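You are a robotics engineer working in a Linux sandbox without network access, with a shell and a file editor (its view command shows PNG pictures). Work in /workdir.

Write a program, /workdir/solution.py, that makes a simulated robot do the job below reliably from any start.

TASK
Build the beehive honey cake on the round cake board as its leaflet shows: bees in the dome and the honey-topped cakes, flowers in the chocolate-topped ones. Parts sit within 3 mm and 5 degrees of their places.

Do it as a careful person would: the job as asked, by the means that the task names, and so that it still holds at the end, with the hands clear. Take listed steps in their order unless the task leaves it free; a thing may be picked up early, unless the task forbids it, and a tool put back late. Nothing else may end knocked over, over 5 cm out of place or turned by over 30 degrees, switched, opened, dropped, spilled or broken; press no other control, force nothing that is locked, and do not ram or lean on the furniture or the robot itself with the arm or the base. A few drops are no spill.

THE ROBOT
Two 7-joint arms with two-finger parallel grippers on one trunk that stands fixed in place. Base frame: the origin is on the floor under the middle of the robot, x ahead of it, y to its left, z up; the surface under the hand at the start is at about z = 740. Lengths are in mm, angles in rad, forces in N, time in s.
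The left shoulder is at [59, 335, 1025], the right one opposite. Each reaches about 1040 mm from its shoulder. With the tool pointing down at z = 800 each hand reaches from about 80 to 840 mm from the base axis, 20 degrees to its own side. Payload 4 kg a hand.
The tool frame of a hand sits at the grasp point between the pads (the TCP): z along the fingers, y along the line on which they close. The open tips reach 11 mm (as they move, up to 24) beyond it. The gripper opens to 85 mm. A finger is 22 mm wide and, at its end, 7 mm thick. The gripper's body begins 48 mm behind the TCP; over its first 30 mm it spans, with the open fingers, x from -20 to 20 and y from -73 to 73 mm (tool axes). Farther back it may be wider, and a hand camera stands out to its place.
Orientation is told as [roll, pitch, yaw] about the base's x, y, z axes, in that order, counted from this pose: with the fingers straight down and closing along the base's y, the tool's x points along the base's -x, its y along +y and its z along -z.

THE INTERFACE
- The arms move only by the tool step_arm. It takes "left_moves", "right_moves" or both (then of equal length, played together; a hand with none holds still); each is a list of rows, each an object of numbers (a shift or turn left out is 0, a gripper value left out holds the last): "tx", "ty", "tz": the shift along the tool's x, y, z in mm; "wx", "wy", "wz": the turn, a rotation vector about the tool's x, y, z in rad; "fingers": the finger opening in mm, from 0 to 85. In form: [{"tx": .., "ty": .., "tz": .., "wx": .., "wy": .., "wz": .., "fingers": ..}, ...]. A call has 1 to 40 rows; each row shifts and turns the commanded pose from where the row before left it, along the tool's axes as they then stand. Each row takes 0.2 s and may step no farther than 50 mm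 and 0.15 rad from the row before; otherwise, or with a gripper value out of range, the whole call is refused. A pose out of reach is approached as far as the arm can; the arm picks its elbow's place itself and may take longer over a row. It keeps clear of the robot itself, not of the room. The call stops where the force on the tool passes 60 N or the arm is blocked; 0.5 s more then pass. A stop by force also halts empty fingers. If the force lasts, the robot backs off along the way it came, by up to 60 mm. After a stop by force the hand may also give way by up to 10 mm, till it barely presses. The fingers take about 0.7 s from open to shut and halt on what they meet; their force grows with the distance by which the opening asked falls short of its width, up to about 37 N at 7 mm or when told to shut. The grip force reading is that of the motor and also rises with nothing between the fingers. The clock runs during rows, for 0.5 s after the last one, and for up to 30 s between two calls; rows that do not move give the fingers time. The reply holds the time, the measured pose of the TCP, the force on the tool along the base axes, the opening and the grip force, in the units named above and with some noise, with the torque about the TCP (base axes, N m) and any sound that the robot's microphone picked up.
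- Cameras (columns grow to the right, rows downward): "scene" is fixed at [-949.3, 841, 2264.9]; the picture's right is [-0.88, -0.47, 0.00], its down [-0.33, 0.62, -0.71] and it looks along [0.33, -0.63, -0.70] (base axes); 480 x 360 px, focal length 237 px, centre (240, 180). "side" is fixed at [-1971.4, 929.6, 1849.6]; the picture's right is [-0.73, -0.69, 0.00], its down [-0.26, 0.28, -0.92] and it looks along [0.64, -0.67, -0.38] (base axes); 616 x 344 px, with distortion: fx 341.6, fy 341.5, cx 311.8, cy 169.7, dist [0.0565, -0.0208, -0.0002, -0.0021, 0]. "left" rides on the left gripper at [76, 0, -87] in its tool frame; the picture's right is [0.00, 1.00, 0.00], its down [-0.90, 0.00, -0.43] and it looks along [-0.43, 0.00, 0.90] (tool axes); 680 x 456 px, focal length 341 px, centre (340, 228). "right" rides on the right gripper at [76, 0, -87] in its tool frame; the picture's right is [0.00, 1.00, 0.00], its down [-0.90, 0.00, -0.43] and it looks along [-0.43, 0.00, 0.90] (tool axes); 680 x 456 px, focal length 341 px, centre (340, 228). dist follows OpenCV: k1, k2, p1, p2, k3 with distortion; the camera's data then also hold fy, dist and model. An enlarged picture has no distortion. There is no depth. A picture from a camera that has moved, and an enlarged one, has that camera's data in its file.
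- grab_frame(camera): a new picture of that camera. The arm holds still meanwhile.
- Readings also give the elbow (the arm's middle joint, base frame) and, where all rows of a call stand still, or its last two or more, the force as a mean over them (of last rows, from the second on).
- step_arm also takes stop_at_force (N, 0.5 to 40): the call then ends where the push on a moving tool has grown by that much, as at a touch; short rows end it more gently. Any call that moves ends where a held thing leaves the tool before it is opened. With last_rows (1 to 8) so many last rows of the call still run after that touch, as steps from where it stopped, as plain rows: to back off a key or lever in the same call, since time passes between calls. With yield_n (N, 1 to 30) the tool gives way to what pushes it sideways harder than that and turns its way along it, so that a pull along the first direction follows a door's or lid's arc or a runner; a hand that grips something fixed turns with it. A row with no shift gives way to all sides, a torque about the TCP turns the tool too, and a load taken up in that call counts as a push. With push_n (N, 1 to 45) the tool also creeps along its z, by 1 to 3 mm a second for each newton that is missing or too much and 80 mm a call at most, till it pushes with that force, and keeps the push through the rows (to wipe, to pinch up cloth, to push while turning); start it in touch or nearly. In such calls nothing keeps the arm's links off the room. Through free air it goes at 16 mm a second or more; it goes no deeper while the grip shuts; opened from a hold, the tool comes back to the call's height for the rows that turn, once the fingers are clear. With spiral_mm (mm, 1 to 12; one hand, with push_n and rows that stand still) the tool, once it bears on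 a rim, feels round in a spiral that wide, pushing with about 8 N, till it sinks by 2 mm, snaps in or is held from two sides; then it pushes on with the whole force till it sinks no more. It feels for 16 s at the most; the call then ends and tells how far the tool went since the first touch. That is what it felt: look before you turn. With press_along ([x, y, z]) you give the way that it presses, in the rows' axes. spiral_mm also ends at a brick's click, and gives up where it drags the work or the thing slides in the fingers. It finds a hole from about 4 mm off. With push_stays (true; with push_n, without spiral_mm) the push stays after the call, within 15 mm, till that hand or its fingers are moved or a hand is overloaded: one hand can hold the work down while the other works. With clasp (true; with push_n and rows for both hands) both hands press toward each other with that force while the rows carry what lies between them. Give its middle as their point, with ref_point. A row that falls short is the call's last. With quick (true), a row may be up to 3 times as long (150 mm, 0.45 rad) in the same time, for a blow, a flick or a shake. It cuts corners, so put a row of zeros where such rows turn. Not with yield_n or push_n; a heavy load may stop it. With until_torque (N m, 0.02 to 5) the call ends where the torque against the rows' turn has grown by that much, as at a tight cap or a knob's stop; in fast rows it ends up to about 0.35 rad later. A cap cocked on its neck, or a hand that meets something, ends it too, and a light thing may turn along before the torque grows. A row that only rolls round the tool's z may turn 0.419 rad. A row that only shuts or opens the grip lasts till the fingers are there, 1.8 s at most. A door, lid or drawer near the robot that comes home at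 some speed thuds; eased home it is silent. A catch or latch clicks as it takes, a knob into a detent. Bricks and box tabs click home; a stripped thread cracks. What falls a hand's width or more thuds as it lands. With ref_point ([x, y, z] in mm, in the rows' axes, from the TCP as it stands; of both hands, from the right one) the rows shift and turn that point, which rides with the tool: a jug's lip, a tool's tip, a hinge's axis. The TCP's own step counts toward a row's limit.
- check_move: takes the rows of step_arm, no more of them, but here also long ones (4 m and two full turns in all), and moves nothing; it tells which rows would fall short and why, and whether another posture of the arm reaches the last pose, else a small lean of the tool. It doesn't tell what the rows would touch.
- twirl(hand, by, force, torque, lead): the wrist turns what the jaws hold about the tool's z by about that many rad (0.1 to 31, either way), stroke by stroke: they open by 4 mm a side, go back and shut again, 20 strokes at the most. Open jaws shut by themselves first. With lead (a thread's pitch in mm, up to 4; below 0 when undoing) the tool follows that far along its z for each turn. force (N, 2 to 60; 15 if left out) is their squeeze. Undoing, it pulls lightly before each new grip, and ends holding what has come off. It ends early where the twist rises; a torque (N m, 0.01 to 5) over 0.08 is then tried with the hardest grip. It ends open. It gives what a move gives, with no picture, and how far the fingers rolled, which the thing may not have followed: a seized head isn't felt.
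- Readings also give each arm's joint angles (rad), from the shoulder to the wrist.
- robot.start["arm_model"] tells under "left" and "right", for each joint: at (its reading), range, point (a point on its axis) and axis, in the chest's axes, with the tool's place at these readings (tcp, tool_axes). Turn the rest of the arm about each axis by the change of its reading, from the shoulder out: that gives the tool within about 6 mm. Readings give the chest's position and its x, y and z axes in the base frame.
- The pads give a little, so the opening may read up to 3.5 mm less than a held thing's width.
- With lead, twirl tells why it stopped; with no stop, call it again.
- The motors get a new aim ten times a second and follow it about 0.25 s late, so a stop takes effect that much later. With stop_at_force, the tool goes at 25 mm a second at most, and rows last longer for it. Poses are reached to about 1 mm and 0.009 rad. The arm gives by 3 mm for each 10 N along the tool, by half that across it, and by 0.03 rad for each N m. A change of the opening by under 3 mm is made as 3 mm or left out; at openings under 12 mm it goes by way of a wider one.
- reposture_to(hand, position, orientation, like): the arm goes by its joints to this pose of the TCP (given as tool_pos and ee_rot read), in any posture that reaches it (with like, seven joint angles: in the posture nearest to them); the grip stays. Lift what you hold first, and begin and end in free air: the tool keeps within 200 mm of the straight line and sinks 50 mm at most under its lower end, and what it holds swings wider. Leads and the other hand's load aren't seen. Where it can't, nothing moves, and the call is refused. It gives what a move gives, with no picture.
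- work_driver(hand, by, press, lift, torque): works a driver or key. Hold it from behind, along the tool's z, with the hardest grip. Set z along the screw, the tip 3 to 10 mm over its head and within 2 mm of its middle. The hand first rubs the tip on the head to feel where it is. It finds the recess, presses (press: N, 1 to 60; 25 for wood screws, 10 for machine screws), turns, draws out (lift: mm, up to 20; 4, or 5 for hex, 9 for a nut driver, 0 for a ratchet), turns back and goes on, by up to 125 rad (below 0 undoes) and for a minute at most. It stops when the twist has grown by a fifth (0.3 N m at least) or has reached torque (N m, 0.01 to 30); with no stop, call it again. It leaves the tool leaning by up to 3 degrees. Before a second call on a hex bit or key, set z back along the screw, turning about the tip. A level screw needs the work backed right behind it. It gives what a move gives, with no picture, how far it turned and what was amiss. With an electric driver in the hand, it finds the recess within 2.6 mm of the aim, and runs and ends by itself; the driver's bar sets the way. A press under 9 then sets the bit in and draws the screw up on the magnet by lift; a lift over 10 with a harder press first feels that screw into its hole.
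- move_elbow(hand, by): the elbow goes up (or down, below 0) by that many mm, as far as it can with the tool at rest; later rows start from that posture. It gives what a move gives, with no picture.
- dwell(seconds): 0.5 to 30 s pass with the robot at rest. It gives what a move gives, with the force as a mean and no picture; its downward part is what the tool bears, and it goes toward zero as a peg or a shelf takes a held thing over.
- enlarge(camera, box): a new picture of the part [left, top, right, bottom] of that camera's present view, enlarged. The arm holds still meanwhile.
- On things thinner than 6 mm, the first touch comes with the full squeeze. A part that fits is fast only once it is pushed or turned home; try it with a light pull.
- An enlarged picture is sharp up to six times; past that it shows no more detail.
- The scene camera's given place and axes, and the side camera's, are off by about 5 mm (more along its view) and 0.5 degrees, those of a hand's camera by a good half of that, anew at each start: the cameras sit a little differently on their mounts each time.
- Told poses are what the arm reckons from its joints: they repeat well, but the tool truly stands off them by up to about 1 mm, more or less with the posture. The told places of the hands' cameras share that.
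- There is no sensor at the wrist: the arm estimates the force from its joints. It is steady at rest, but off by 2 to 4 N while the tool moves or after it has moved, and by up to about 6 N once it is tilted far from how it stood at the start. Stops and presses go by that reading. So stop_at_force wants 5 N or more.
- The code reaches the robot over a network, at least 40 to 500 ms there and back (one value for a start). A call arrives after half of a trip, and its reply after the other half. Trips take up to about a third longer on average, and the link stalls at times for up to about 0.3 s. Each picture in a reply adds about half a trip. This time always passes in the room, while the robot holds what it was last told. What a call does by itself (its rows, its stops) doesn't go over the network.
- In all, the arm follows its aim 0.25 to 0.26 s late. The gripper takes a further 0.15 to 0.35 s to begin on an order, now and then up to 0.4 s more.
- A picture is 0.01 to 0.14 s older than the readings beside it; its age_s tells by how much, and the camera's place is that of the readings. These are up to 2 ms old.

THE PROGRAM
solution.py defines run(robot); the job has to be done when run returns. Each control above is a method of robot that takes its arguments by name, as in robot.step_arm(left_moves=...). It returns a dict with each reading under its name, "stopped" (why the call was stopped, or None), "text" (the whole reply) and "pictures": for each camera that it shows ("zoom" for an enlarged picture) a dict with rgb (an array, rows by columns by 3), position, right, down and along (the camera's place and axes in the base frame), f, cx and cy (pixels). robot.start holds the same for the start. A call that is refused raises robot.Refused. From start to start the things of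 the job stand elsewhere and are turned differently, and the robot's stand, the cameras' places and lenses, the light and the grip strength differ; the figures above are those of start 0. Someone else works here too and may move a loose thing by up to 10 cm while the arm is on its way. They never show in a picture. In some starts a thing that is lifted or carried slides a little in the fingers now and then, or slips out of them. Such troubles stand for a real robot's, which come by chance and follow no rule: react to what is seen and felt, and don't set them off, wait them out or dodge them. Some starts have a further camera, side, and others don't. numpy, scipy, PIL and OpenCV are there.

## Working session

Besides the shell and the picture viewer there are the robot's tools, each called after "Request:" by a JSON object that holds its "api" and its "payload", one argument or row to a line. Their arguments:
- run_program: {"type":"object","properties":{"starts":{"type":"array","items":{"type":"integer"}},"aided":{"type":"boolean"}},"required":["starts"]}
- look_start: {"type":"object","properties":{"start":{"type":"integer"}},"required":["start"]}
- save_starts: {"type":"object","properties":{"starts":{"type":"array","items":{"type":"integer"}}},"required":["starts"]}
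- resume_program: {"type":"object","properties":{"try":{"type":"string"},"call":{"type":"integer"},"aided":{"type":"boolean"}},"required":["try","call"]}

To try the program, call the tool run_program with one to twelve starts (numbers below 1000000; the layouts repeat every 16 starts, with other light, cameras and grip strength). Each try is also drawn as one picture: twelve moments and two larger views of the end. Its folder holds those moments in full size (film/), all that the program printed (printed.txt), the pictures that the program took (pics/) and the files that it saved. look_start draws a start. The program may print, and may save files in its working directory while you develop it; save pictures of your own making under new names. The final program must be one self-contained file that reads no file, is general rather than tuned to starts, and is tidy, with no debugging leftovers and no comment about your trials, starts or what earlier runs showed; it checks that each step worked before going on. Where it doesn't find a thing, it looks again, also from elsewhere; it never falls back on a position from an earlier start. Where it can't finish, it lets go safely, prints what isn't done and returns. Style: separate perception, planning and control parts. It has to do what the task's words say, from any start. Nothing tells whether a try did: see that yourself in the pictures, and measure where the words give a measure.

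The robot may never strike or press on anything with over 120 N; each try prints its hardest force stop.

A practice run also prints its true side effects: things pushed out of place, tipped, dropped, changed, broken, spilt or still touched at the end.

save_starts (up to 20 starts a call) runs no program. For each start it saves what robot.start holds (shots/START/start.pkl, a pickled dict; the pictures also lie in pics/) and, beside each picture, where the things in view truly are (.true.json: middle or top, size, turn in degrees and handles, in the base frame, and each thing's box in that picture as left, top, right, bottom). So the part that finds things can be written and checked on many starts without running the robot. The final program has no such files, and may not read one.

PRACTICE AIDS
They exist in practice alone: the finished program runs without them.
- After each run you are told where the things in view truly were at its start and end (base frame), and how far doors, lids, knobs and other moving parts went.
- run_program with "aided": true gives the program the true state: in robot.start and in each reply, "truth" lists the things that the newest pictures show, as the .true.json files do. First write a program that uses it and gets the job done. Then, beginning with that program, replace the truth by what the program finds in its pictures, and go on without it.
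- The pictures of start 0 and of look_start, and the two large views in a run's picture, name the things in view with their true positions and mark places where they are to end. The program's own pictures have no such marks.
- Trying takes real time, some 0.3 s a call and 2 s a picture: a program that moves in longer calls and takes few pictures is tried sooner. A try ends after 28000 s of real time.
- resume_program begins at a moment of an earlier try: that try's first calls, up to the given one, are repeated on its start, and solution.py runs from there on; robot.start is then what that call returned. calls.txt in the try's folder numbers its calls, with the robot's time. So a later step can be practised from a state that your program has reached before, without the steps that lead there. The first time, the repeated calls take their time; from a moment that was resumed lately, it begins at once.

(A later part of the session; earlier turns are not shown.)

View /workdir/view/ov0.png

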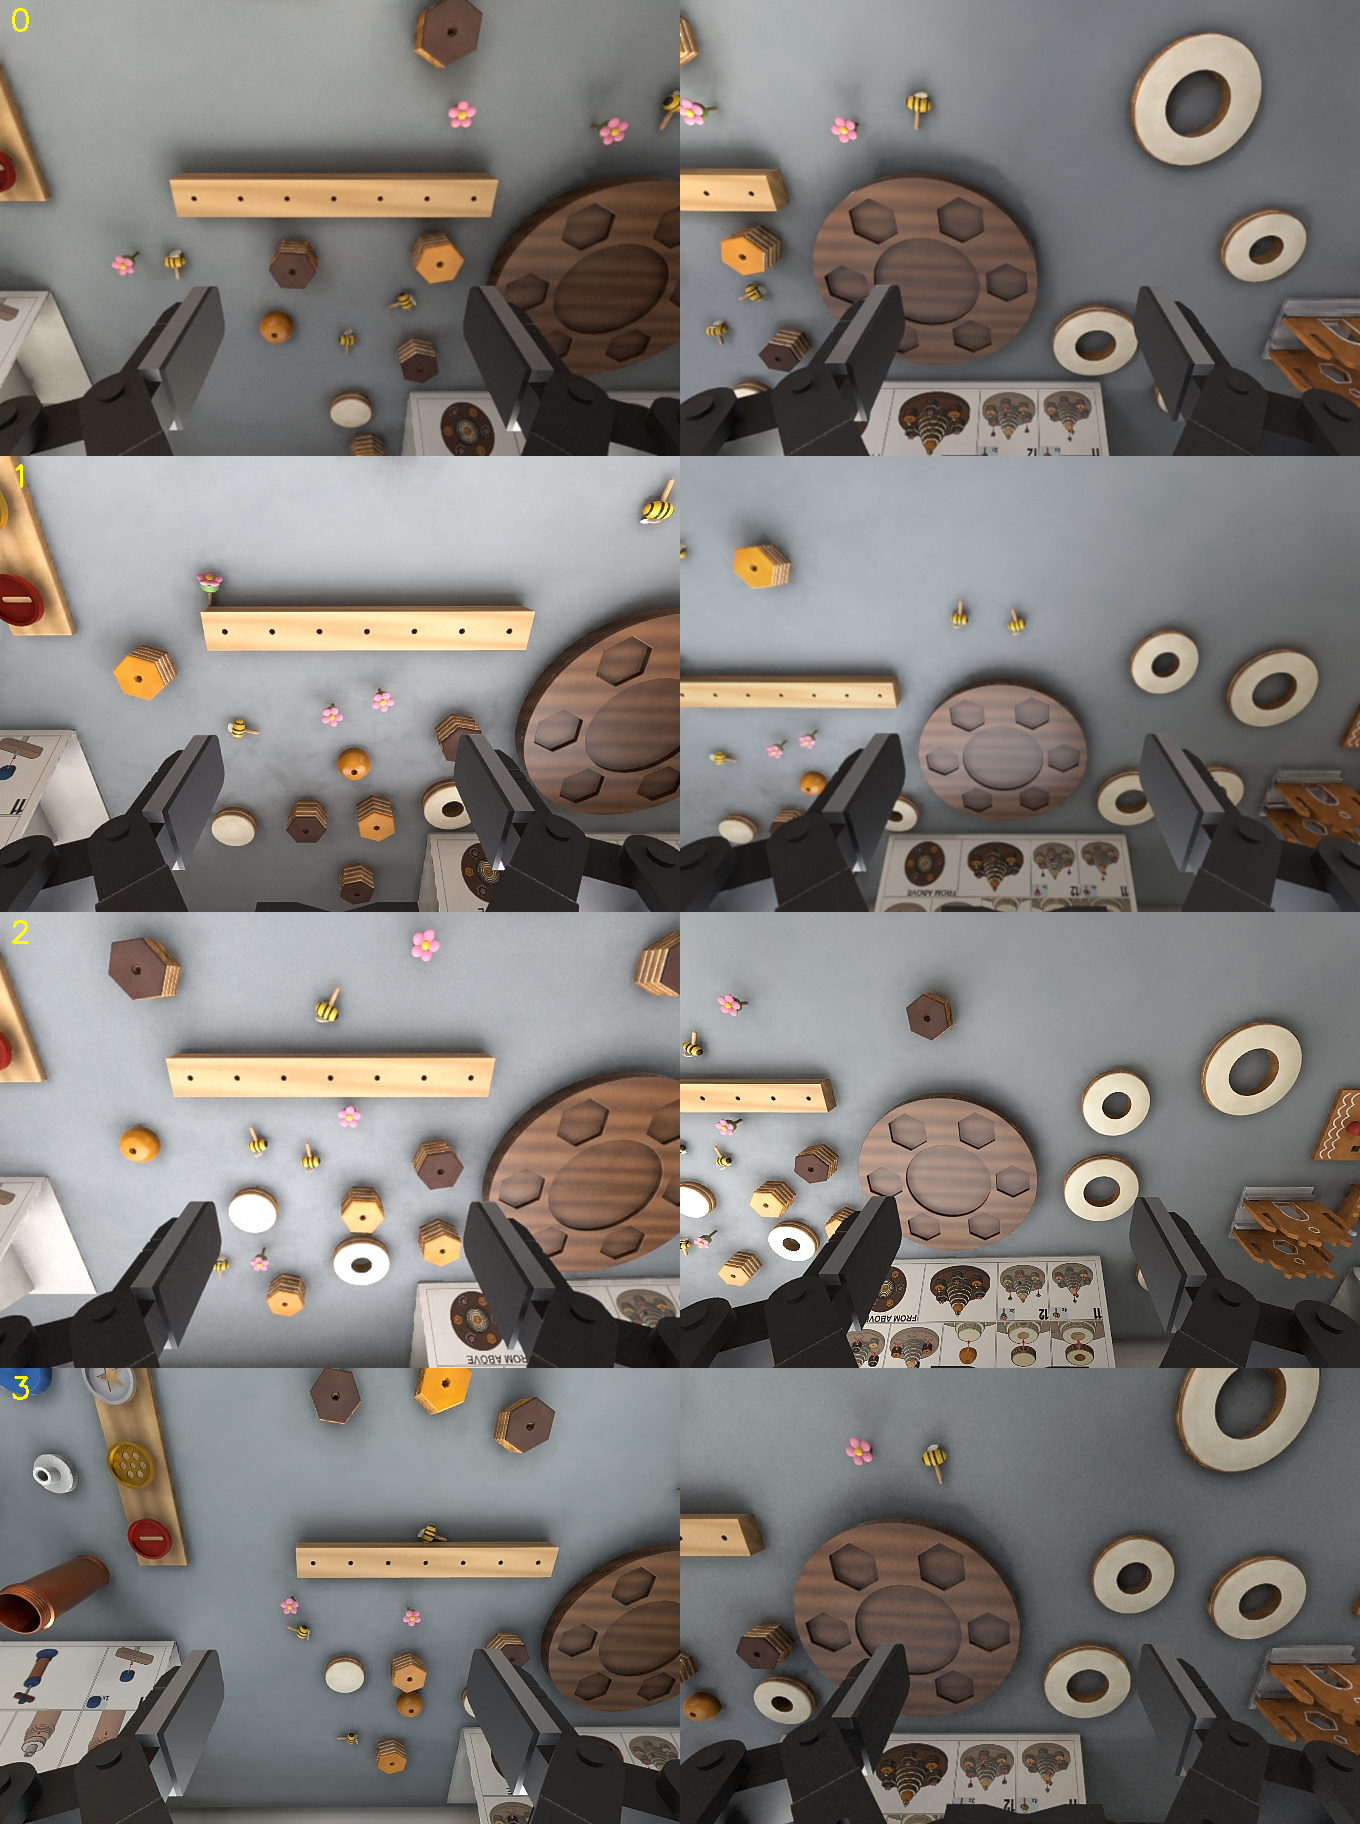

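View /workdir/view/ov1.png

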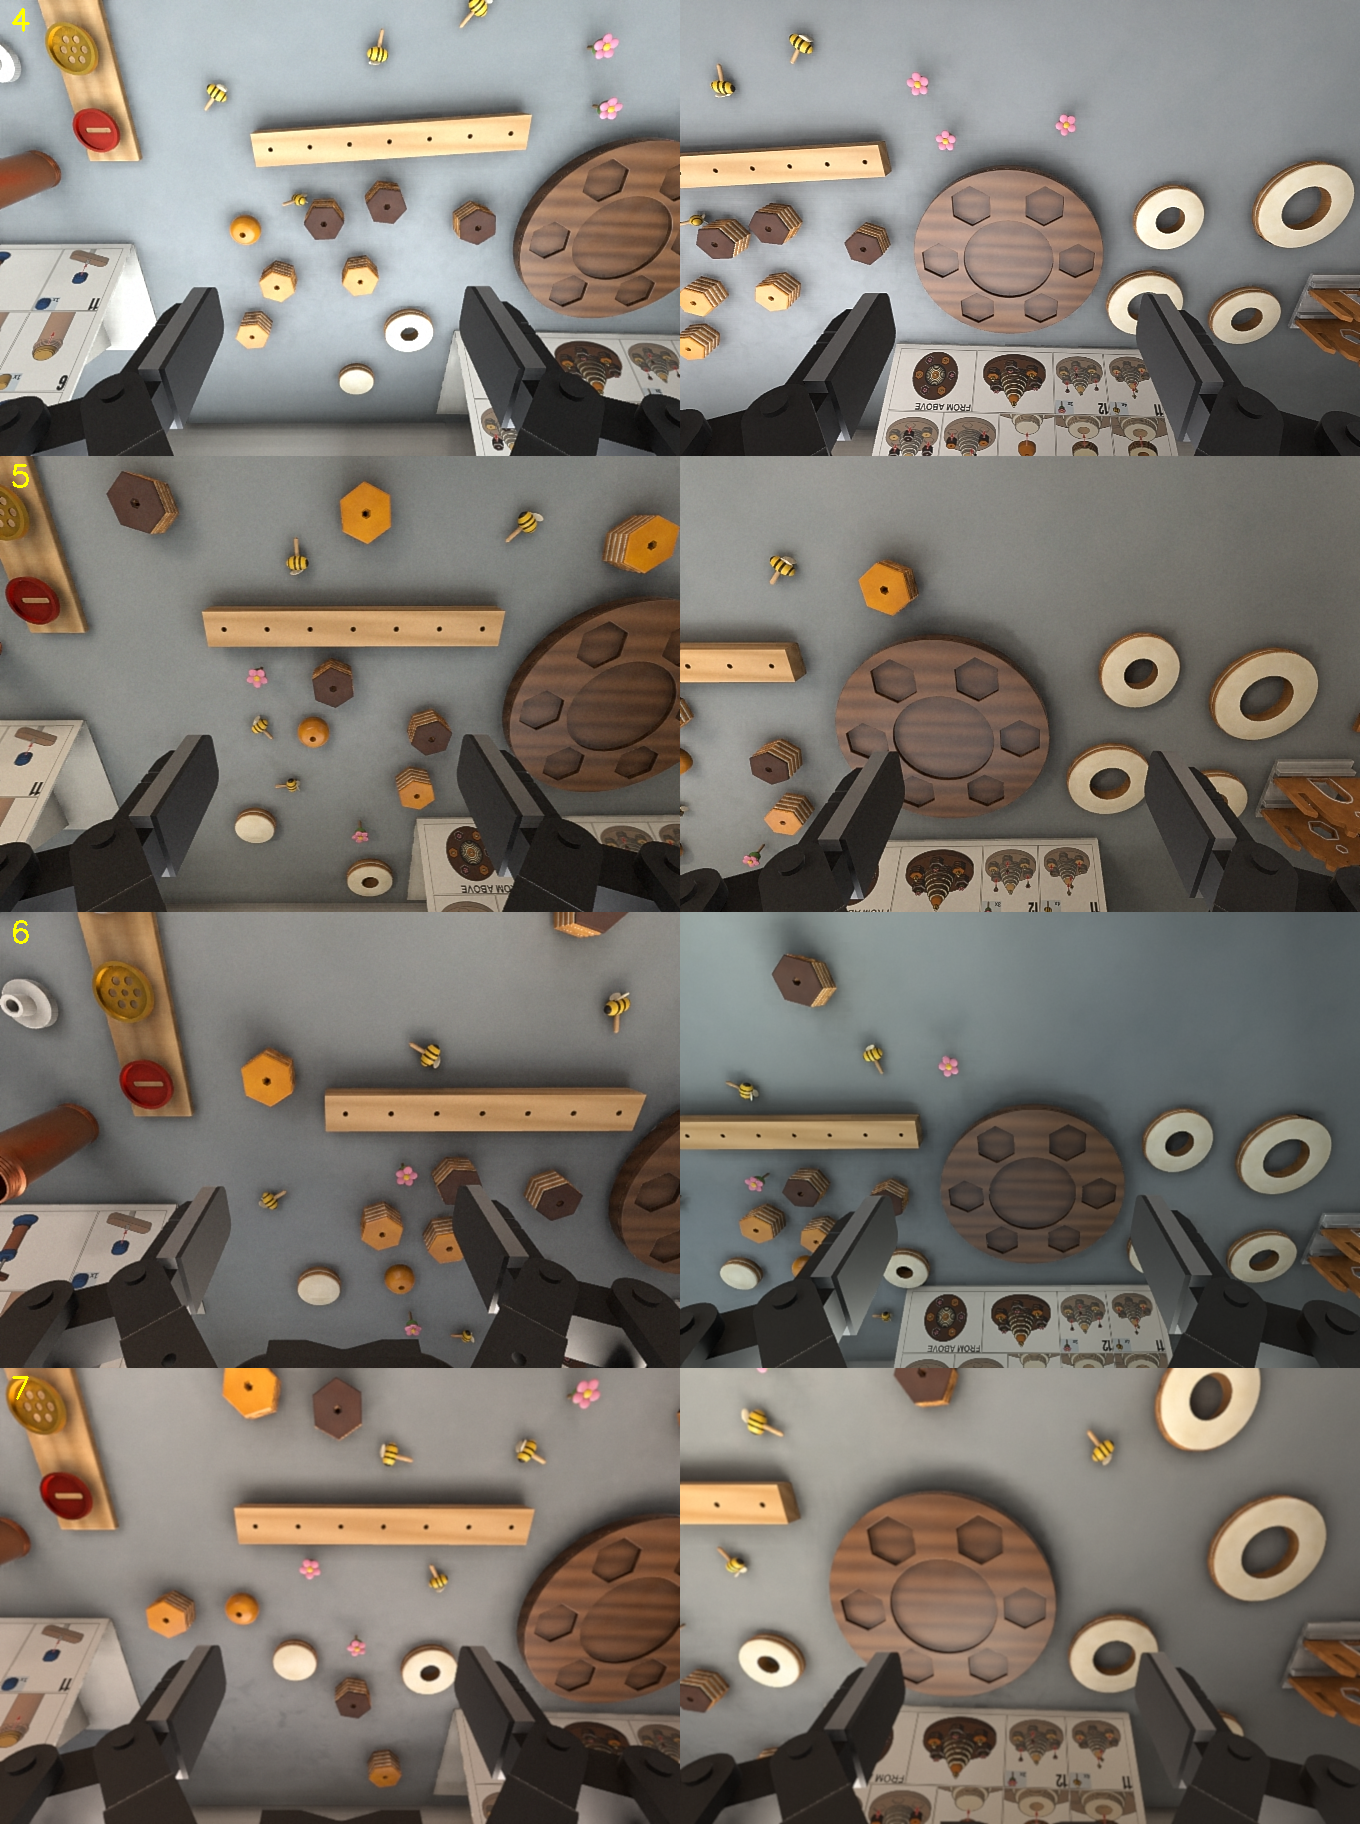

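View /workdir/view/ov2.png

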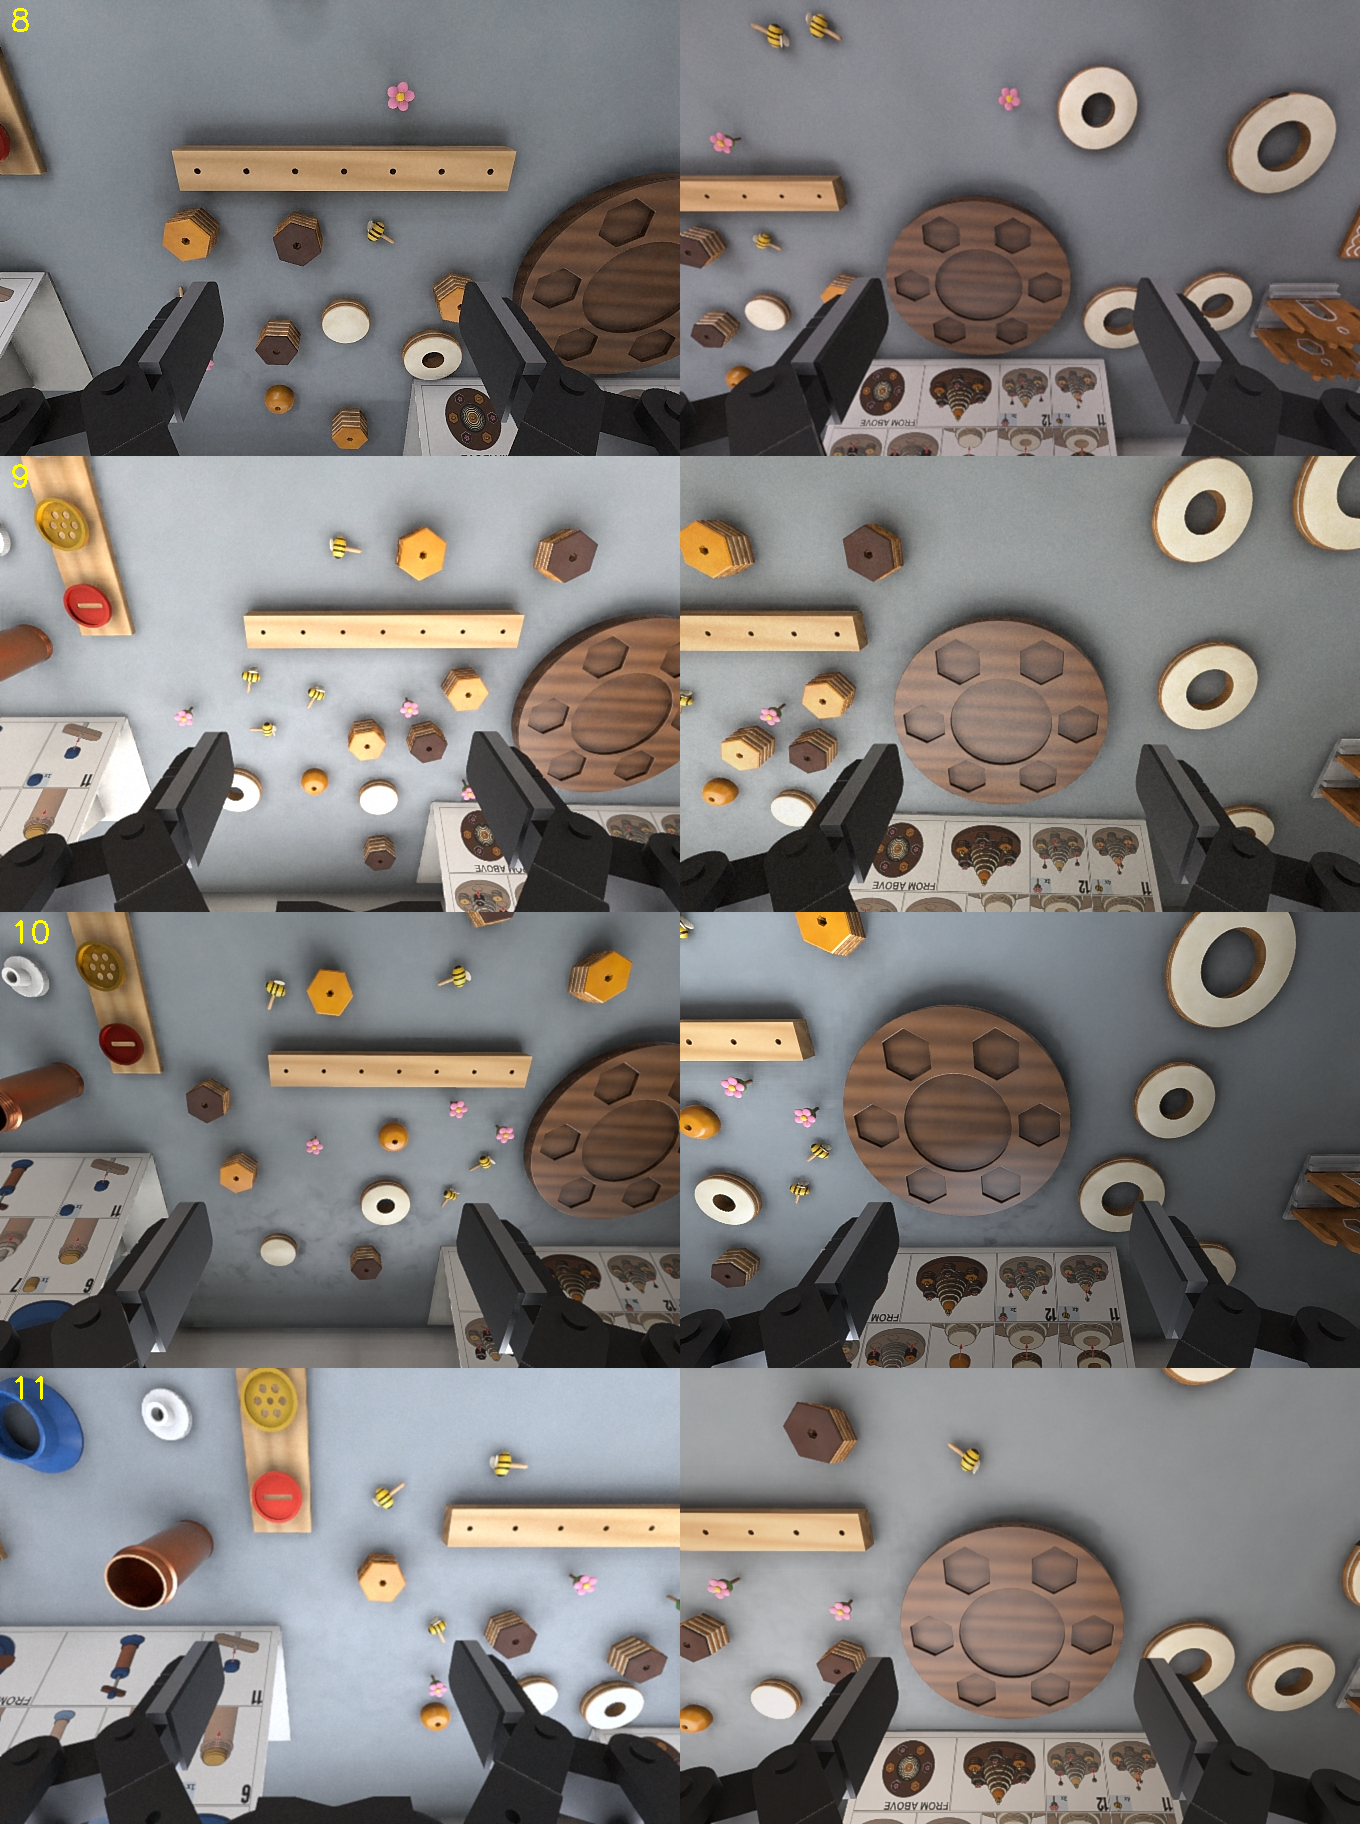

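View /workdir/view/ov3.png

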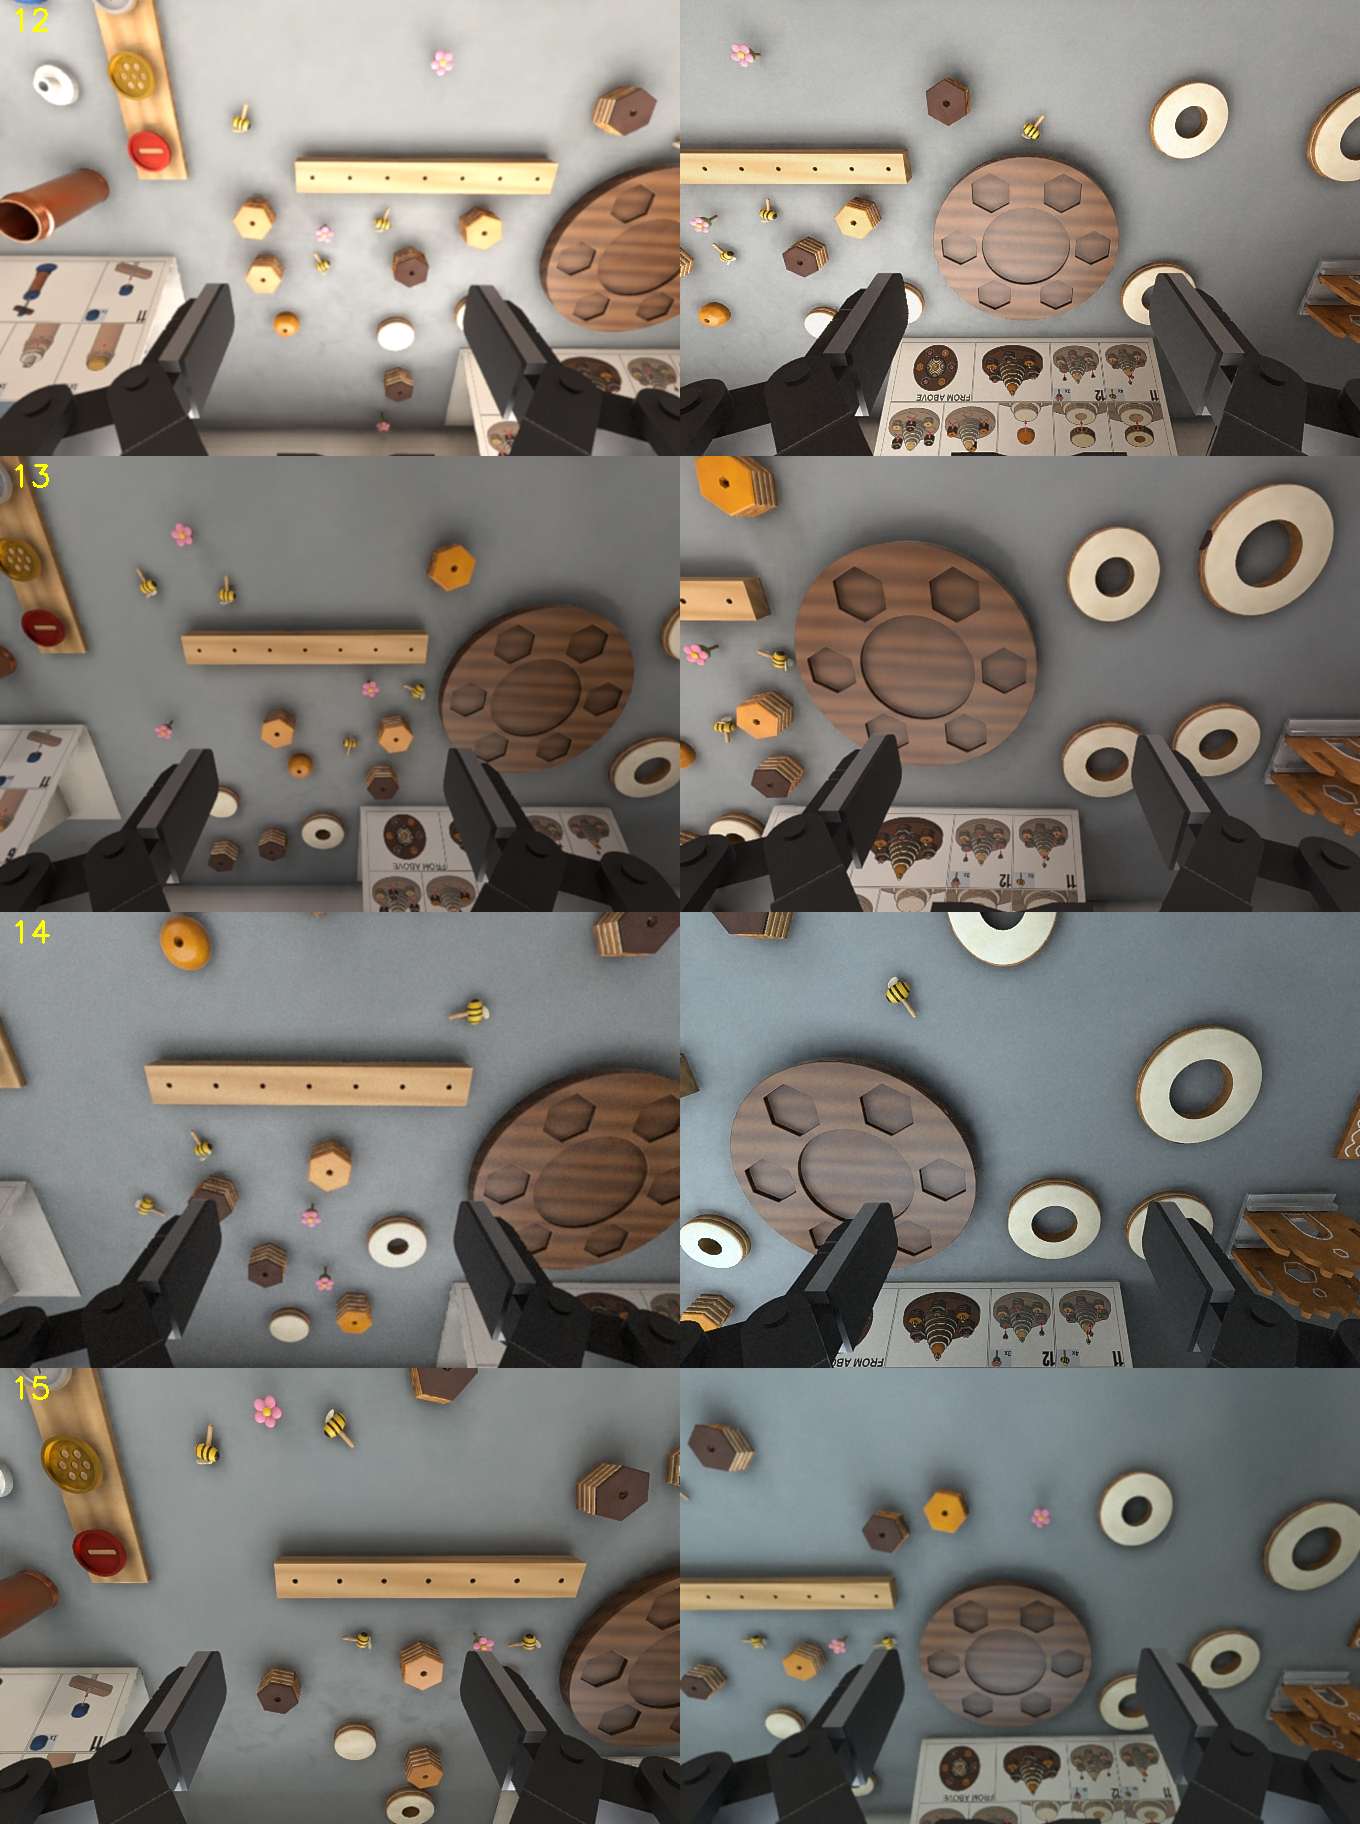

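```bash
cd /workdir; mkdir -p dev; cat > dev/base.py <<'E'
import numpy as np, cv2, pickle, time
from scipy.spatial.transform import Rotation as Rot
R0=np.diag([-1.,1,-1])
def rot(rpy): return Rot.from_euler('xyz',rpy).as_matrix()@R0
def rpy(R): return Rot.from_matrix(R@R0).as_euler('xyz')
class Arm:
    def __init__(s,robot,side):
        s.r=robot;s.side=side;s.last=robot.start
    @property
    def p(s): return np.array(s.last[s.side+'_tool_pos'],float)
    @property
    def R(s): return rot(s.last[s.side+'_ee_rot'])
    def get(s,k): return s.last[s.side+'_'+k]
    def rows(s,p,R,step=45,ang=.14,p0=None,Ra=None):
        p0=s.p if p0 is None else p0; Ra=s.R if Ra is None else Ra
        p=np.array(p,float)
        w=Rot.from_matrix(Ra.T@R).as_rotvec()
        n=max(1,int(np.ceil(max(np.linalg.norm(p-p0)/step,np.linalg.norm(w)/ang))))
        out=[];Rc=Ra
        for i in range(n):
            t=Rc.T@(p-p0)/n
            out.append(dict(tx=t[0],ty=t[1],tz=t[2],wx=w[0]/n,wy=w[1]/n,wz=w[2]/n))
            Rc=Rc@Rot.from_rotvec(w/n).as_matrix()
        return [{k:float(v) for k,v in r.items()} for r in out]
    def step(s,rows,**k):
        s.last=s.r.step_arm(**{s.side+'_moves':rows},**k);return s.last
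    def go(s,p,R=None,f=None,step=45,**k):
        R=s.R if R is None else R
        rows=s.rows(p,R,step)
        if f is not None: rows[0]['fingers']=f
        for i in range(0,len(rows),40): s.step(rows[i:i+40],**k)
        print('go',s.side,np.round(p,1),'->',s.p,s.get('ee_rot'),'F',s.get('wrist_force'),'gap',s.get('finger_gap'),s.get('grip_force'),s.last['stopped'],s.last['time'],list(s.last['pictures']))
    def grip(s,f,n=0):
        s.step([dict(fingers=float(f))]+[{}]*n)
        print('grip',f,'gap',s.get('finger_gap'),'force',s.get('grip_force'),'F',s.get('wrist_force'),s.last['stopped'],s.last['time'])
    def frame(s,name=None):
        r=s.r.grab_frame(camera=s.side);pic=r['pictures'][s.side]
        if name: save(name,pic,r)
        return r
    def zoom(s,box,name=None):
        r=s.r.enlarge(camera=s.side,box=[int(b) for b in box]);pic=r['pictures']['zoom']
        if name: save(name,pic,r)
        return r
def save(name,pic,r):
    pickle.dump(dict(pic=pic,r={k:v for k,v in r.items() if k!='pictures'}),open(name+'.pkl','wb'))
def proj(pic,P):
    d=np.asarray(P,float)-pic['position']
    z=d@pic['along']
    return np.stack([pic['cx']+pic['f']*(d@pic['right'])/z,pic['cy']+pic['f']*(d@pic['down'])/z],-1)
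E
cat dev/base.py > solution.py; cat >> solution.py <<'E'
def run(robot):
    L=Arm(robot,'left');Rr=Arm(robot,'right')
    print(robot.start.keys())
    Rr.go([480,-330,1000])
    print(Rr.last['text'])
    L.go([640,105,1010],rot([0,-0.75,0]))
    r=L.frame('leaf')
    print(r['text'],r.keys())
    for i,b in enumerate([[100,0,580,320],[130,20,350,170],[330,20,550,170],[130,150,350,300],[330,150,550,300]]):
        r=L.zoom(b,'leafz%d'%i)
        print({k:(v if k!='rgb' else v.shape) for k,v in r['pictures']['zoom'].items()},r['time'])
    print(r['text'])
    L.go([500,250,1000],rot([0,0,0]))
    def look(A,P,R,dist,name,half=60):
        P=np.array(P,float)
        cam=P-R@np.array([-.43,0,.9])/np.hypot(.43,.9)*dist
        A.go(cam-R@np.array([76,0,-87]),R)
        r=A.frame(name)
        u,v=proj(r['pictures'][A.side],P)
        A.zoom([u-half*1.5,v-half,u+half*1.5,v+half],name+'z')
        return r
    r=look(Rr,[632,-383,747],rot([0,0.44,0]),180,'bee',45)
    print(r.get('truth'))
    look(Rr,[632,-383,747],rot([0,-0.3,0]),220,'bee2',45)
    look(Rr,[617,-425,756],rot([0,-0.55,0]),240,'flower',40)
    look(Rr,[718,-277,751],rot([0,-0.4,0]),240,'dome',45)
    look(Rr,[614,-96,756],rot([0,-0.2,0]),240,'comb',55)
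    look(L,[458,364,748],rot([0,-0.1,1.5]),240,'door',100)
E
```

```text
(no output)
```

Request:
{"api": "run_program", "payload": {
  "starts": [0],
  "aided": true
}}

```text
start 0: the program crashed; ended at 5 s after 4 calls; force stops 0; side effects: none; picture: runs/002_start0/film.png
truly, at the start (base frame, mm): round cake board middle [653.0, 95.0, 753.0], turned -89.0 degrees; doorway cake layer middle [458.0, 364.0, 748.0], turned 85.0 degrees; widest plain cake layer middle [754.0, 300.0, 748.0], turned -91.0 degrees; wide cake layer middle [845.0, 448.0, 748.0], turned 9.0 degrees; medium cake layer middle [611.0, 476.0, 748.0], turned 119.0 degrees; solid cake layer middle [865.0, -184.0, 748.0], turned -74.0 degrees; glazed cake dome middle [718.0, -277.0, 751.0], turned -153.0 degrees; honey-topped comb cake middle [614.0, -96.0, 756.0], turned 132.0 degrees; chocolate-topped comb cake middle [762.0, -102.0, 756.0], turned 165.0 degrees; honey-topped comb cake middle [949.0, -159.0, 756.0], turned 13.0 degrees; chocolate-topped comb cake middle [405.0, -113.0, 756.0], turned 88.0 degrees; honey-topped comb cake middle [335.0, -245.0, 756.0], turned -17.0 degrees; chocolate-topped comb cake middle [623.0, -249.0, 756.0], turned -124.0 degrees; sugar bee middle [682.0, -129.0, 747.0], turned -154.0 degrees; sugar flower middle [617.0, -425.0, 756.0], turned -166.0 degrees; sugar bee middle [632.0, -383.0, 747.0], turned -91.0 degrees
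truly, at the end (base frame, mm): round cake board middle [653.0, 95.0, 753.0], turned -89.0 degrees; doorway cake layer middle [458.0, 364.0, 748.0], turned 85.0 degrees; widest plain cake layer middle [754.0, 300.0, 748.0], turned -91.0 degrees; wide cake layer middle [845.0, 448.0, 748.0], turned 9.0 degrees; medium cake layer middle [611.0, 476.0, 748.0], turned 119.0 degrees; narrow cake layer middle [788.0, -430.0, 748.0], turned 140.0 degrees; solid cake layer middle [865.0, -184.0, 748.0], turned -74.0 degrees; glazed cake dome middle [718.0, -277.0, 751.0], turned -153.0 degrees; honey-topped comb cake middle [614.0, -96.0, 756.0], turned 132.0 degrees; chocolate-topped comb cake middle [762.0, -102.0, 756.0], turned 165.0 degrees; honey-topped comb cake middle [949.0, -159.0, 756.0], turned 13.0 degrees; chocolate-topped comb cake middle [405.0, -113.0, 756.0], turned 88.0 degrees; honey-topped comb cake middle [335.0, -245.0, 756.0], turned -17.0 degrees; chocolate-topped comb cake middle [623.0, -249.0, 756.0], turned -124.0 degrees; sugar flower middle [617.0, -425.0, 756.0], turned -166.0 degrees; sugar bee middle [632.0, -383.0, 747.0], turned -91.0 degrees
dict_keys(['stopped', 'text', 'time', 'left_tool_pos', 'left_ee_rot', 'left_wrist_force', 'left_torque', 'left_finger_gap', 'left_grip_force', 'left_joint angles', 'left_elbow', 'right_tool_pos', 'right_ee_rot', 'right_wrist_force', 'right_torque', 'right_finger_gap', 'right_grip_force', 'right_joint angles', 'right_elbow', 'chest position', 'chest axes', 'truth', 'pictures', 'arm_model'])
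go right [ 480 -330 1000] -> [ 480.1 -330.2 1000.2] [0.002, -0.002, 0.0] F [-0.9, 1.4, 0.5] gap 85.1 0.0 None 1.7 []
time: 1.7
left_tool_pos: [505.8, 199.4, 999.7]
left_ee_rot: [0.0, 0.0, 0.002]
left_wrist_force: [-1.3, 1.6, 0.5]
left_torque: [-0.28, -0.16, -0.03]
left_finger_gap: 85.1
left_grip_force: 0.1
left_joint angles: [-0.232, 0.541, -0.838, 1.471, 0.407, 1.309, 2.501]
left_elbow: [265.1, 386.0, 1388.1]
right_tool_pos: [480.1, -330.2, 1000.2]
right_ee_rot: [0.002, -0.002, 0.0]
right_wrist_force: [-0.9, 1.4, 0.5]
right_torque: [-0.2, 0.0, 0.0]
right_finger_gap: 85.1
right_grip_force: 0.0
right_joint angles: [-0.632, 0.457, -0.925, 1.62, 0.379, 1.255, 2.779]
right_elbow: [201.2, -443.0, 1405.0]
right joints allow a turn about the tool's z of: [6.283, -1.047]
chest position: [-0.0, -0.0, 1024.8]
chest axes: [[1.0, -0.0001, 0.0], [0.0001, 1.0, 0.0], [0.0, 0.0, 1.0]]
go left [ 640  105 1010] -> [ 639.6  105.1 1010.3] [-0.003, -0.745, 0.003] F [-2.1, 3.9, 1.6] gap 85.1 0.0 None 3.9 []
taken dict_keys(['stopped', 'text', 'taken', 'truth', 'pictures'])
Traceback (most recent call last):
  File "solution.py", line 60, in run
    print({k:(v if k!='rgb' else v.shape) for k,v in r['pictures']['zoom'].items()},r['time'])
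                                                                                    ~^^^^^^^^
KeyError: 'time'
```

```bash
cd /workdir; sed -i "s/items()},r\['time'\])/items()})/" solution.py; ls runs/002_start0 runs/002_start0/*/; cat runs/002_start0/calls.txt
```

```text
runs/002_start0:
calls.txt
film
film.png
leaf.pkl
leafz0.pkl
pics
printed.txt
solution.py

runs/002_start0/film/:
00_0s.png
01_0s.png
02_0s.png
03_5s.png
04_5s.png
05_5s.png
06_5s.png
07_5s.png
08_5s.png
09_5s.png
10_5s.png
11_5s.png

runs/002_start0/pics/:
000_left.json
000_left.png
000_right.json
000_right.png
000_scene.json
000_scene.png
000_side.json
000_side.png
003_left.json
003_left.png
004_zoom.json
004_zoom.png
1 1.7 s step_arm
2 3.9 s step_arm
3 4.3 s grab_frame
4 5.0 s enlarge
```

Request:
{"api": "run_program", "payload": {
  "starts": [0],
  "aided": true
}}

```text
start 0: the program ran to its end; ended at 35 s after 27 calls; force stops 0; side effects: none; picture: runs/003_start0/film.png
truly, at the start (base frame, mm): round cake board middle [653.0, 95.0, 753.0], turned -89.0 degrees; doorway cake layer middle [458.0, 364.0, 748.0], turned 85.0 degrees; widest plain cake layer middle [754.0, 300.0, 748.0], turned -91.0 degrees; wide cake layer middle [845.0, 448.0, 748.0], turned 9.0 degrees; medium cake layer middle [611.0, 476.0, 748.0], turned 119.0 degrees; solid cake layer middle [865.0, -184.0, 748.0], turned -74.0 degrees; glazed cake dome middle [718.0, -277.0, 751.0], turned -153.0 degrees; honey-topped comb cake middle [614.0, -96.0, 756.0], turned 132.0 degrees; chocolate-topped comb cake middle [762.0, -102.0, 756.0], turned 165.0 degrees; honey-topped comb cake middle [949.0, -159.0, 756.0], turned 13.0 degrees; chocolate-topped comb cake middle [405.0,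 -113.0, 756.0], turned 88.0 degrees; honey-topped comb cake middle [335.0, -245.0, 756.0], turned -17.0 degrees; chocolate-topped comb cake middle [623.0, -249.0, 756.0], turned -124.0 degrees; sugar bee middle [682.0, -129.0, 747.0], turned -154.0 degrees; sugar flower middle [617.0, -425.0, 756.0], turned -166.0 degrees; sugar bee middle [632.0, -383.0, 747.0], turned -91.0 degrees
truly, at the end (base frame, mm): round cake board middle [653.0, 95.0, 753.0], turned -89.0 degrees; doorway cake layer middle [458.0, 364.0, 748.0], turned 85.0 degrees; widest plain cake layer middle [754.0, 300.0, 748.0], turned -91.0 degrees; wide cake layer middle [845.0, 448.0, 748.0], turned 9.0 degrees; medium cake layer middle [611.0, 476.0, 748.0], turned 119.0 degrees; narrow cake layer middle [788.0, -430.0, 748.0], turned 140.0 degrees; solid cake layer middle [865.0, -184.0, 748.0], turned -74.0 degrees; glazed cake dome middle [718.0, -277.0, 751.0], turned -153.0 degrees; honey-topped comb cake middle [614.0, -96.0, 756.0], turned 132.0 degrees; chocolate-topped comb cake middle [762.0, -102.0, 756.0], turned 165.0 degrees; honey-topped comb cake middle [949.0, -159.0, 756.0], turned 13.0 degrees; chocolate-topped comb cake middle [405.0, -113.0, 756.0], turned 88.0 degrees; honey-topped comb cake middle [335.0, -245.0, 756.0], turned -17.0 degrees; chocolate-topped comb cake middle [623.0, -249.0, 756.0], turned -124.0 degrees; sugar bee middle [682.0, -129.0, 747.0], turned -154.0 degrees; sugar flower middle [480.0, 39.0, 756.0], turned -18.0 degrees
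], 'size': [100.0, 100.0, 16.0], 'yaw': 9.0, 'tilt': 0, 'foot_top_z': [740.0, 756.0]}, {'name': 'medium cake layer', 'centre': [611.0, 476.0, 748.0], 'size': [88.0, 88.0, 16.0], 'yaw': 119.0, 'tilt': 0, 'foot_top_z': [740.0, 756.0]}, {'name': 'solid cake layer', 'centre': [865.0, -184.0, 748.0], 'size': [58.0, 58.0, 16.0], 'yaw': -74.0, 'tilt': 0, 'foot_top_z': [740.0, 756.0]}, {'name': 'glazed cake dome', 'centre': [718.0, -277.0, 751.0], 'size': [40.0, 40.0, 22.0], 'yaw': -153.0, 'tilt': 0, 'foot_top_z': [740.0, 762.0]}, {'name': 'honey-topped comb cake', 'centre': [614.0, -96.0, 756.0], 'size': [44.0, 51.0, 32.0], 'yaw': 132.0, 'tilt': 0, 'foot_top_z': [740.0, 772.0]}, {'name': 'chocolate-topped comb cake', 'centre': [762.0, -102.0, 756.0], 'size': [44.0, 51.0, 32.0], 'yaw': 165.0, 'tilt': 0, 'foot_top_z': [740.0, 772.0]}, {'name': 'honey-topped comb cake', 'centre': [949.0, -159.0, 756.0], 'size': [44.0, 51.0, 32.0], 'yaw': 13.0, 'tilt': 0, 'foot_top_z': [740.0, 772.0]}, {'name': 'chocolate-topped comb cake', 'centre': [405.0, -113.0, 756.0], 'size': [44.0, 51.0, 32.0], 'yaw': 88.0, 'tilt': 0, 'foot_top_z': [740.0, 772.0]}, {'name': 'honey-topped comb cake', 'centre': [335.0, -245.0, 756.0], 'size': [44.0, 51.0, 32.0], 'yaw': -17.0, 'tilt': 0, 'foot_top_z': [740.0, 772.0]}, {'name': 'chocolate-topped comb cake', 'centre': [623.0, -249.0, 756.0], 'size': [44.0, 51.0, 32.0], 'yaw': -124.0, 'tilt': 0, 'foot_top_z': [740.0, 772.0]}, {'name': 'sugar flower', 'centre': [617.0, -425.0, 756.0], 'size': [23.0, 22.0, 31.0], 'yaw': -166.0, 'tilt': 1, 'foot_top_z': [740.0, 771.0]}, {'name': 'sugar bee', 'centre': [632.0, -383.0, 747.0], 'size': [23.0, 14.0, 34.0], 'yaw': -91.0, 'tilt': 90, 'foot_top_z': [738.0, 756.0]}, {'name': 'sugar bee', 'centre': [745.0, -190.0, 747.0], 'size':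 [23.0, 14.0, 34.0], 'yaw': -93.0, 'tilt': 90, 'foot_top_z': [738.0, 756.0]}]
go right [ 581. -383.  848.] -> [ 581.  -383.5  848.4] [-0.002, -0.305, 0.003] F [0.6, 0.6, -0.2] gap 85.1 0.0 None 18.2 []
go right [ 525.9 -425.   852.1] -> [ 525.9 -424.6  852.4] [0.002, -0.545, -0.002] F [-0.5, 3.5, 0.0] gap 85.1 0.1 None 20.9 []
go right [ 642.3 -277.   859.6] -> [ 642.6 -278.4  858.5] [-0.003, -0.401, 0.0] F [0.2, 0.7, 0.6] gap 85.1 0.0 None 25.0 []
go right [561.3 -96.  877.5] -> [561.8 -96.  878.3] [-0.004, -0.197, -0.003] F [-0.7, 0.9, 0.6] gap 85.1 0.1 None 29.2 []
go left [455.2 323.8 874.2] -> [454.  324.8 873.9] [0.009, -0.108, 1.504] F [-2.1, 1.5, -0.9] gap 85.1 0.0 None 33.6 []
```

```bash
cd /workdir; ls runs/003_start0/pics; grep -v "'name'" runs/003_start0/printed.txt | sed -n 20,32p | cut -c1-400; python3 -c "
import cv2
im=cv2.imread('runs/003_start0/pics/003_left.png'); z=cv2.imread('runs/003_start0/pics/004_zoom.png'); print(z.shape)
cv2.imwrite('view/a.png',im[::-1,::-1]);cv2.imwrite('view/b.png',z[::-1,::-1])"
```

```text
000_left.json
000_left.png
000_right.json
000_right.png
000_scene.json
000_scene.png
000_side.json
000_side.png
003_left.json
003_left.png
004_zoom.json
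004_zoom.png
006_zoom.json
006_zoom.png
007_zoom.json
007_zoom.png
008_zoom.json
008_zoom.png
009_zoom.json
009_zoom.png
013_right.json
013_right.png
014_zoom.json
014_zoom.png
017_right.json
017_right.png
018_zoom.json
018_zoom.png
021_right.json
021_right.png
022_zoom.json
022_zoom.png
024_right.json
024_right.png
025_zoom.json
025_zoom.png
028_right.json
028_right.png
029_zoom.json
029_zoom.png
032_left.json
032_left.png
033_zoom.json
033_zoom.png
right joints allow a turn about the tool's z of: [6.283, -1.047]
chest position: [-0.0, -0.0, 1024.8]
chest axes: [[1.0, -0.0001, 0.0], [0.0001, 1.0, 0.0], [0.0, 0.0, 1.0]]
go left [ 640  105 1010] -> [ 639.6  105.1 1010.3] [-0.003, -0.745, 0.003] F [-2.1, 3.9, 1.6] gap 85.1 0.0 None 3.9 []
taken dict_keys(['stopped', 'text', 'taken', 'truth', 'pictures'])
{'position': array([ 524.4,  103.8, 1021.4]), 'right': array([-5.0e-04,  1.0e+00, -3.5e-03]), 'down': array([0.369 , 0.0035, 0.9294]), 'along': array([ 9.294e-01, -8.000e-04, -3.690e-01]), 'f': 483.5, 'cx': 340.0, 'cy': 323.0, 'age_s': 0.033, 'rgb': (456, 680, 3)}
{'position': array([ 524.4,  103.8, 1021.4]), 'right': array([-6.0e-04,  1.0e+00, -3.5e-03]), 'down': array([0.3691, 0.0035, 0.9293]), 'along': array([ 9.293e-01, -7.000e-04, -3.691e-01]), 'f': 1037.6, 'cx': 644.0, 'cy': 632.3, 'age_s': 0.048, 'rgb': (456, 680, 3)}
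{'position': array([ 524.4,  103.8, 1021.4]), 'right': array([-5.0e-04,  1.0e+00, -3.6e-03]), 'down': array([0.3691, 0.0035, 0.9293]), 'along': array([ 9.293e-01, -8.000e-04, -3.691e-01]), 'f': 1037.6, 'cx': 36.0, 'cy': 632.3, 'age_s': 0.053, 'rgb': (456, 680, 3)}
{'position': array([ 524.4,  103.8, 1021.4]), 'right': array([-5.0e-04,  1.0e+00, -3.5e-03]), 'down': array([0.3691, 0.0035, 0.9294]), 'along': array([ 9.294e-01, -8.000e-04, -3.691e-01]), 'f': 1037.6, 'cx': 644.0, 'cy': 237.1, 'age_s': 0.048, 'rgb': (456, 680, 3)}
{'position': array([ 524.4,  103.8, 1021.4]), 'right': array([-5.0e-04,  1.0e+00, -3.5e-03]), 'down': array([0.3691, 0.0035, 0.9294]), 'along': array([ 9.294e-01, -8.000e-04, -3.691e-01]), 'f': 1037.6, 'cx': 36.0, 'cy': 237.1, 'age_s': 0.022, 'rgb': (456, 680, 3)}
3.04 times; it has an f, cx and cy of its own
go left [ 500  250 1000] -> [500.6 249.9 999.7] [-0.005, -0.011, -0.007] F [-2.7, 1.4, -0.7] gap 85.1 0.0 None 10.1 []
go right [ 662.7 -383.   815.9] -> [ 655.5 -380.7  821. ] [0.002, 0.424, 0.0] F [0.2, 0.6, 1.9] gap 85.1 0.0 None 14.1 []
(456, 680, 3)
```

View /workdir/view/a.png

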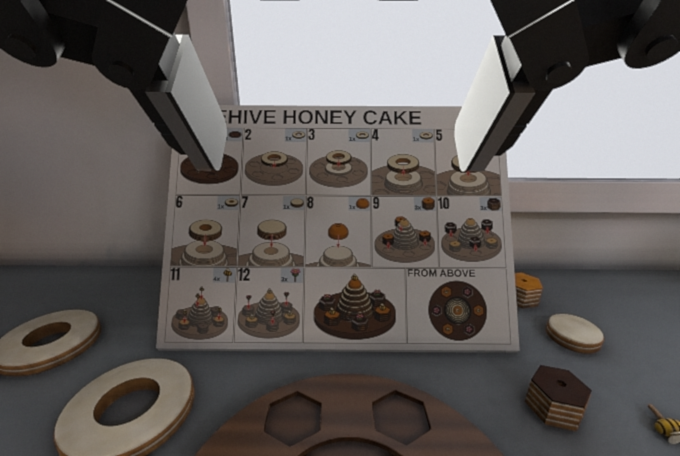

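```bash
cd /workdir; cat > dev/mont.py <<'E'
import sys,cv2,numpy as np
def montage(files,out,cols=2,flip=False,w=680,gain=1.0,labels=True):
    ims=[]
    for f in files:
        im=cv2.imread(f) if isinstance(f,str) else f
        if flip: im=im[::-1,::-1]
        im=cv2.resize(im,(w,int(w*456/680)),interpolation=cv2.INTER_AREA)
        im=np.clip(im*gain,0,255).astype(np.uint8)
        if isinstance(f,str) and labels: cv2.putText(im,f.split('/')[-1],(4,14),0,.45,(0,255,255),1)
        ims.append(im)
    while len(ims)%cols: ims.append(np.zeros_like(ims[0]))
    cv2.imwrite(out,np.vstack([np.hstack(ims[i:i+cols]) for i in range(0,len(ims),cols)]))
E
python3 -c "
from dev.mont import *
d='runs/003_start0/pics/'
montage([d+'%03d_zoom.png'%i for i in (14,18,22,25,29,33)],'view/a.png',2,True)
"
```

```text
(no output)
```

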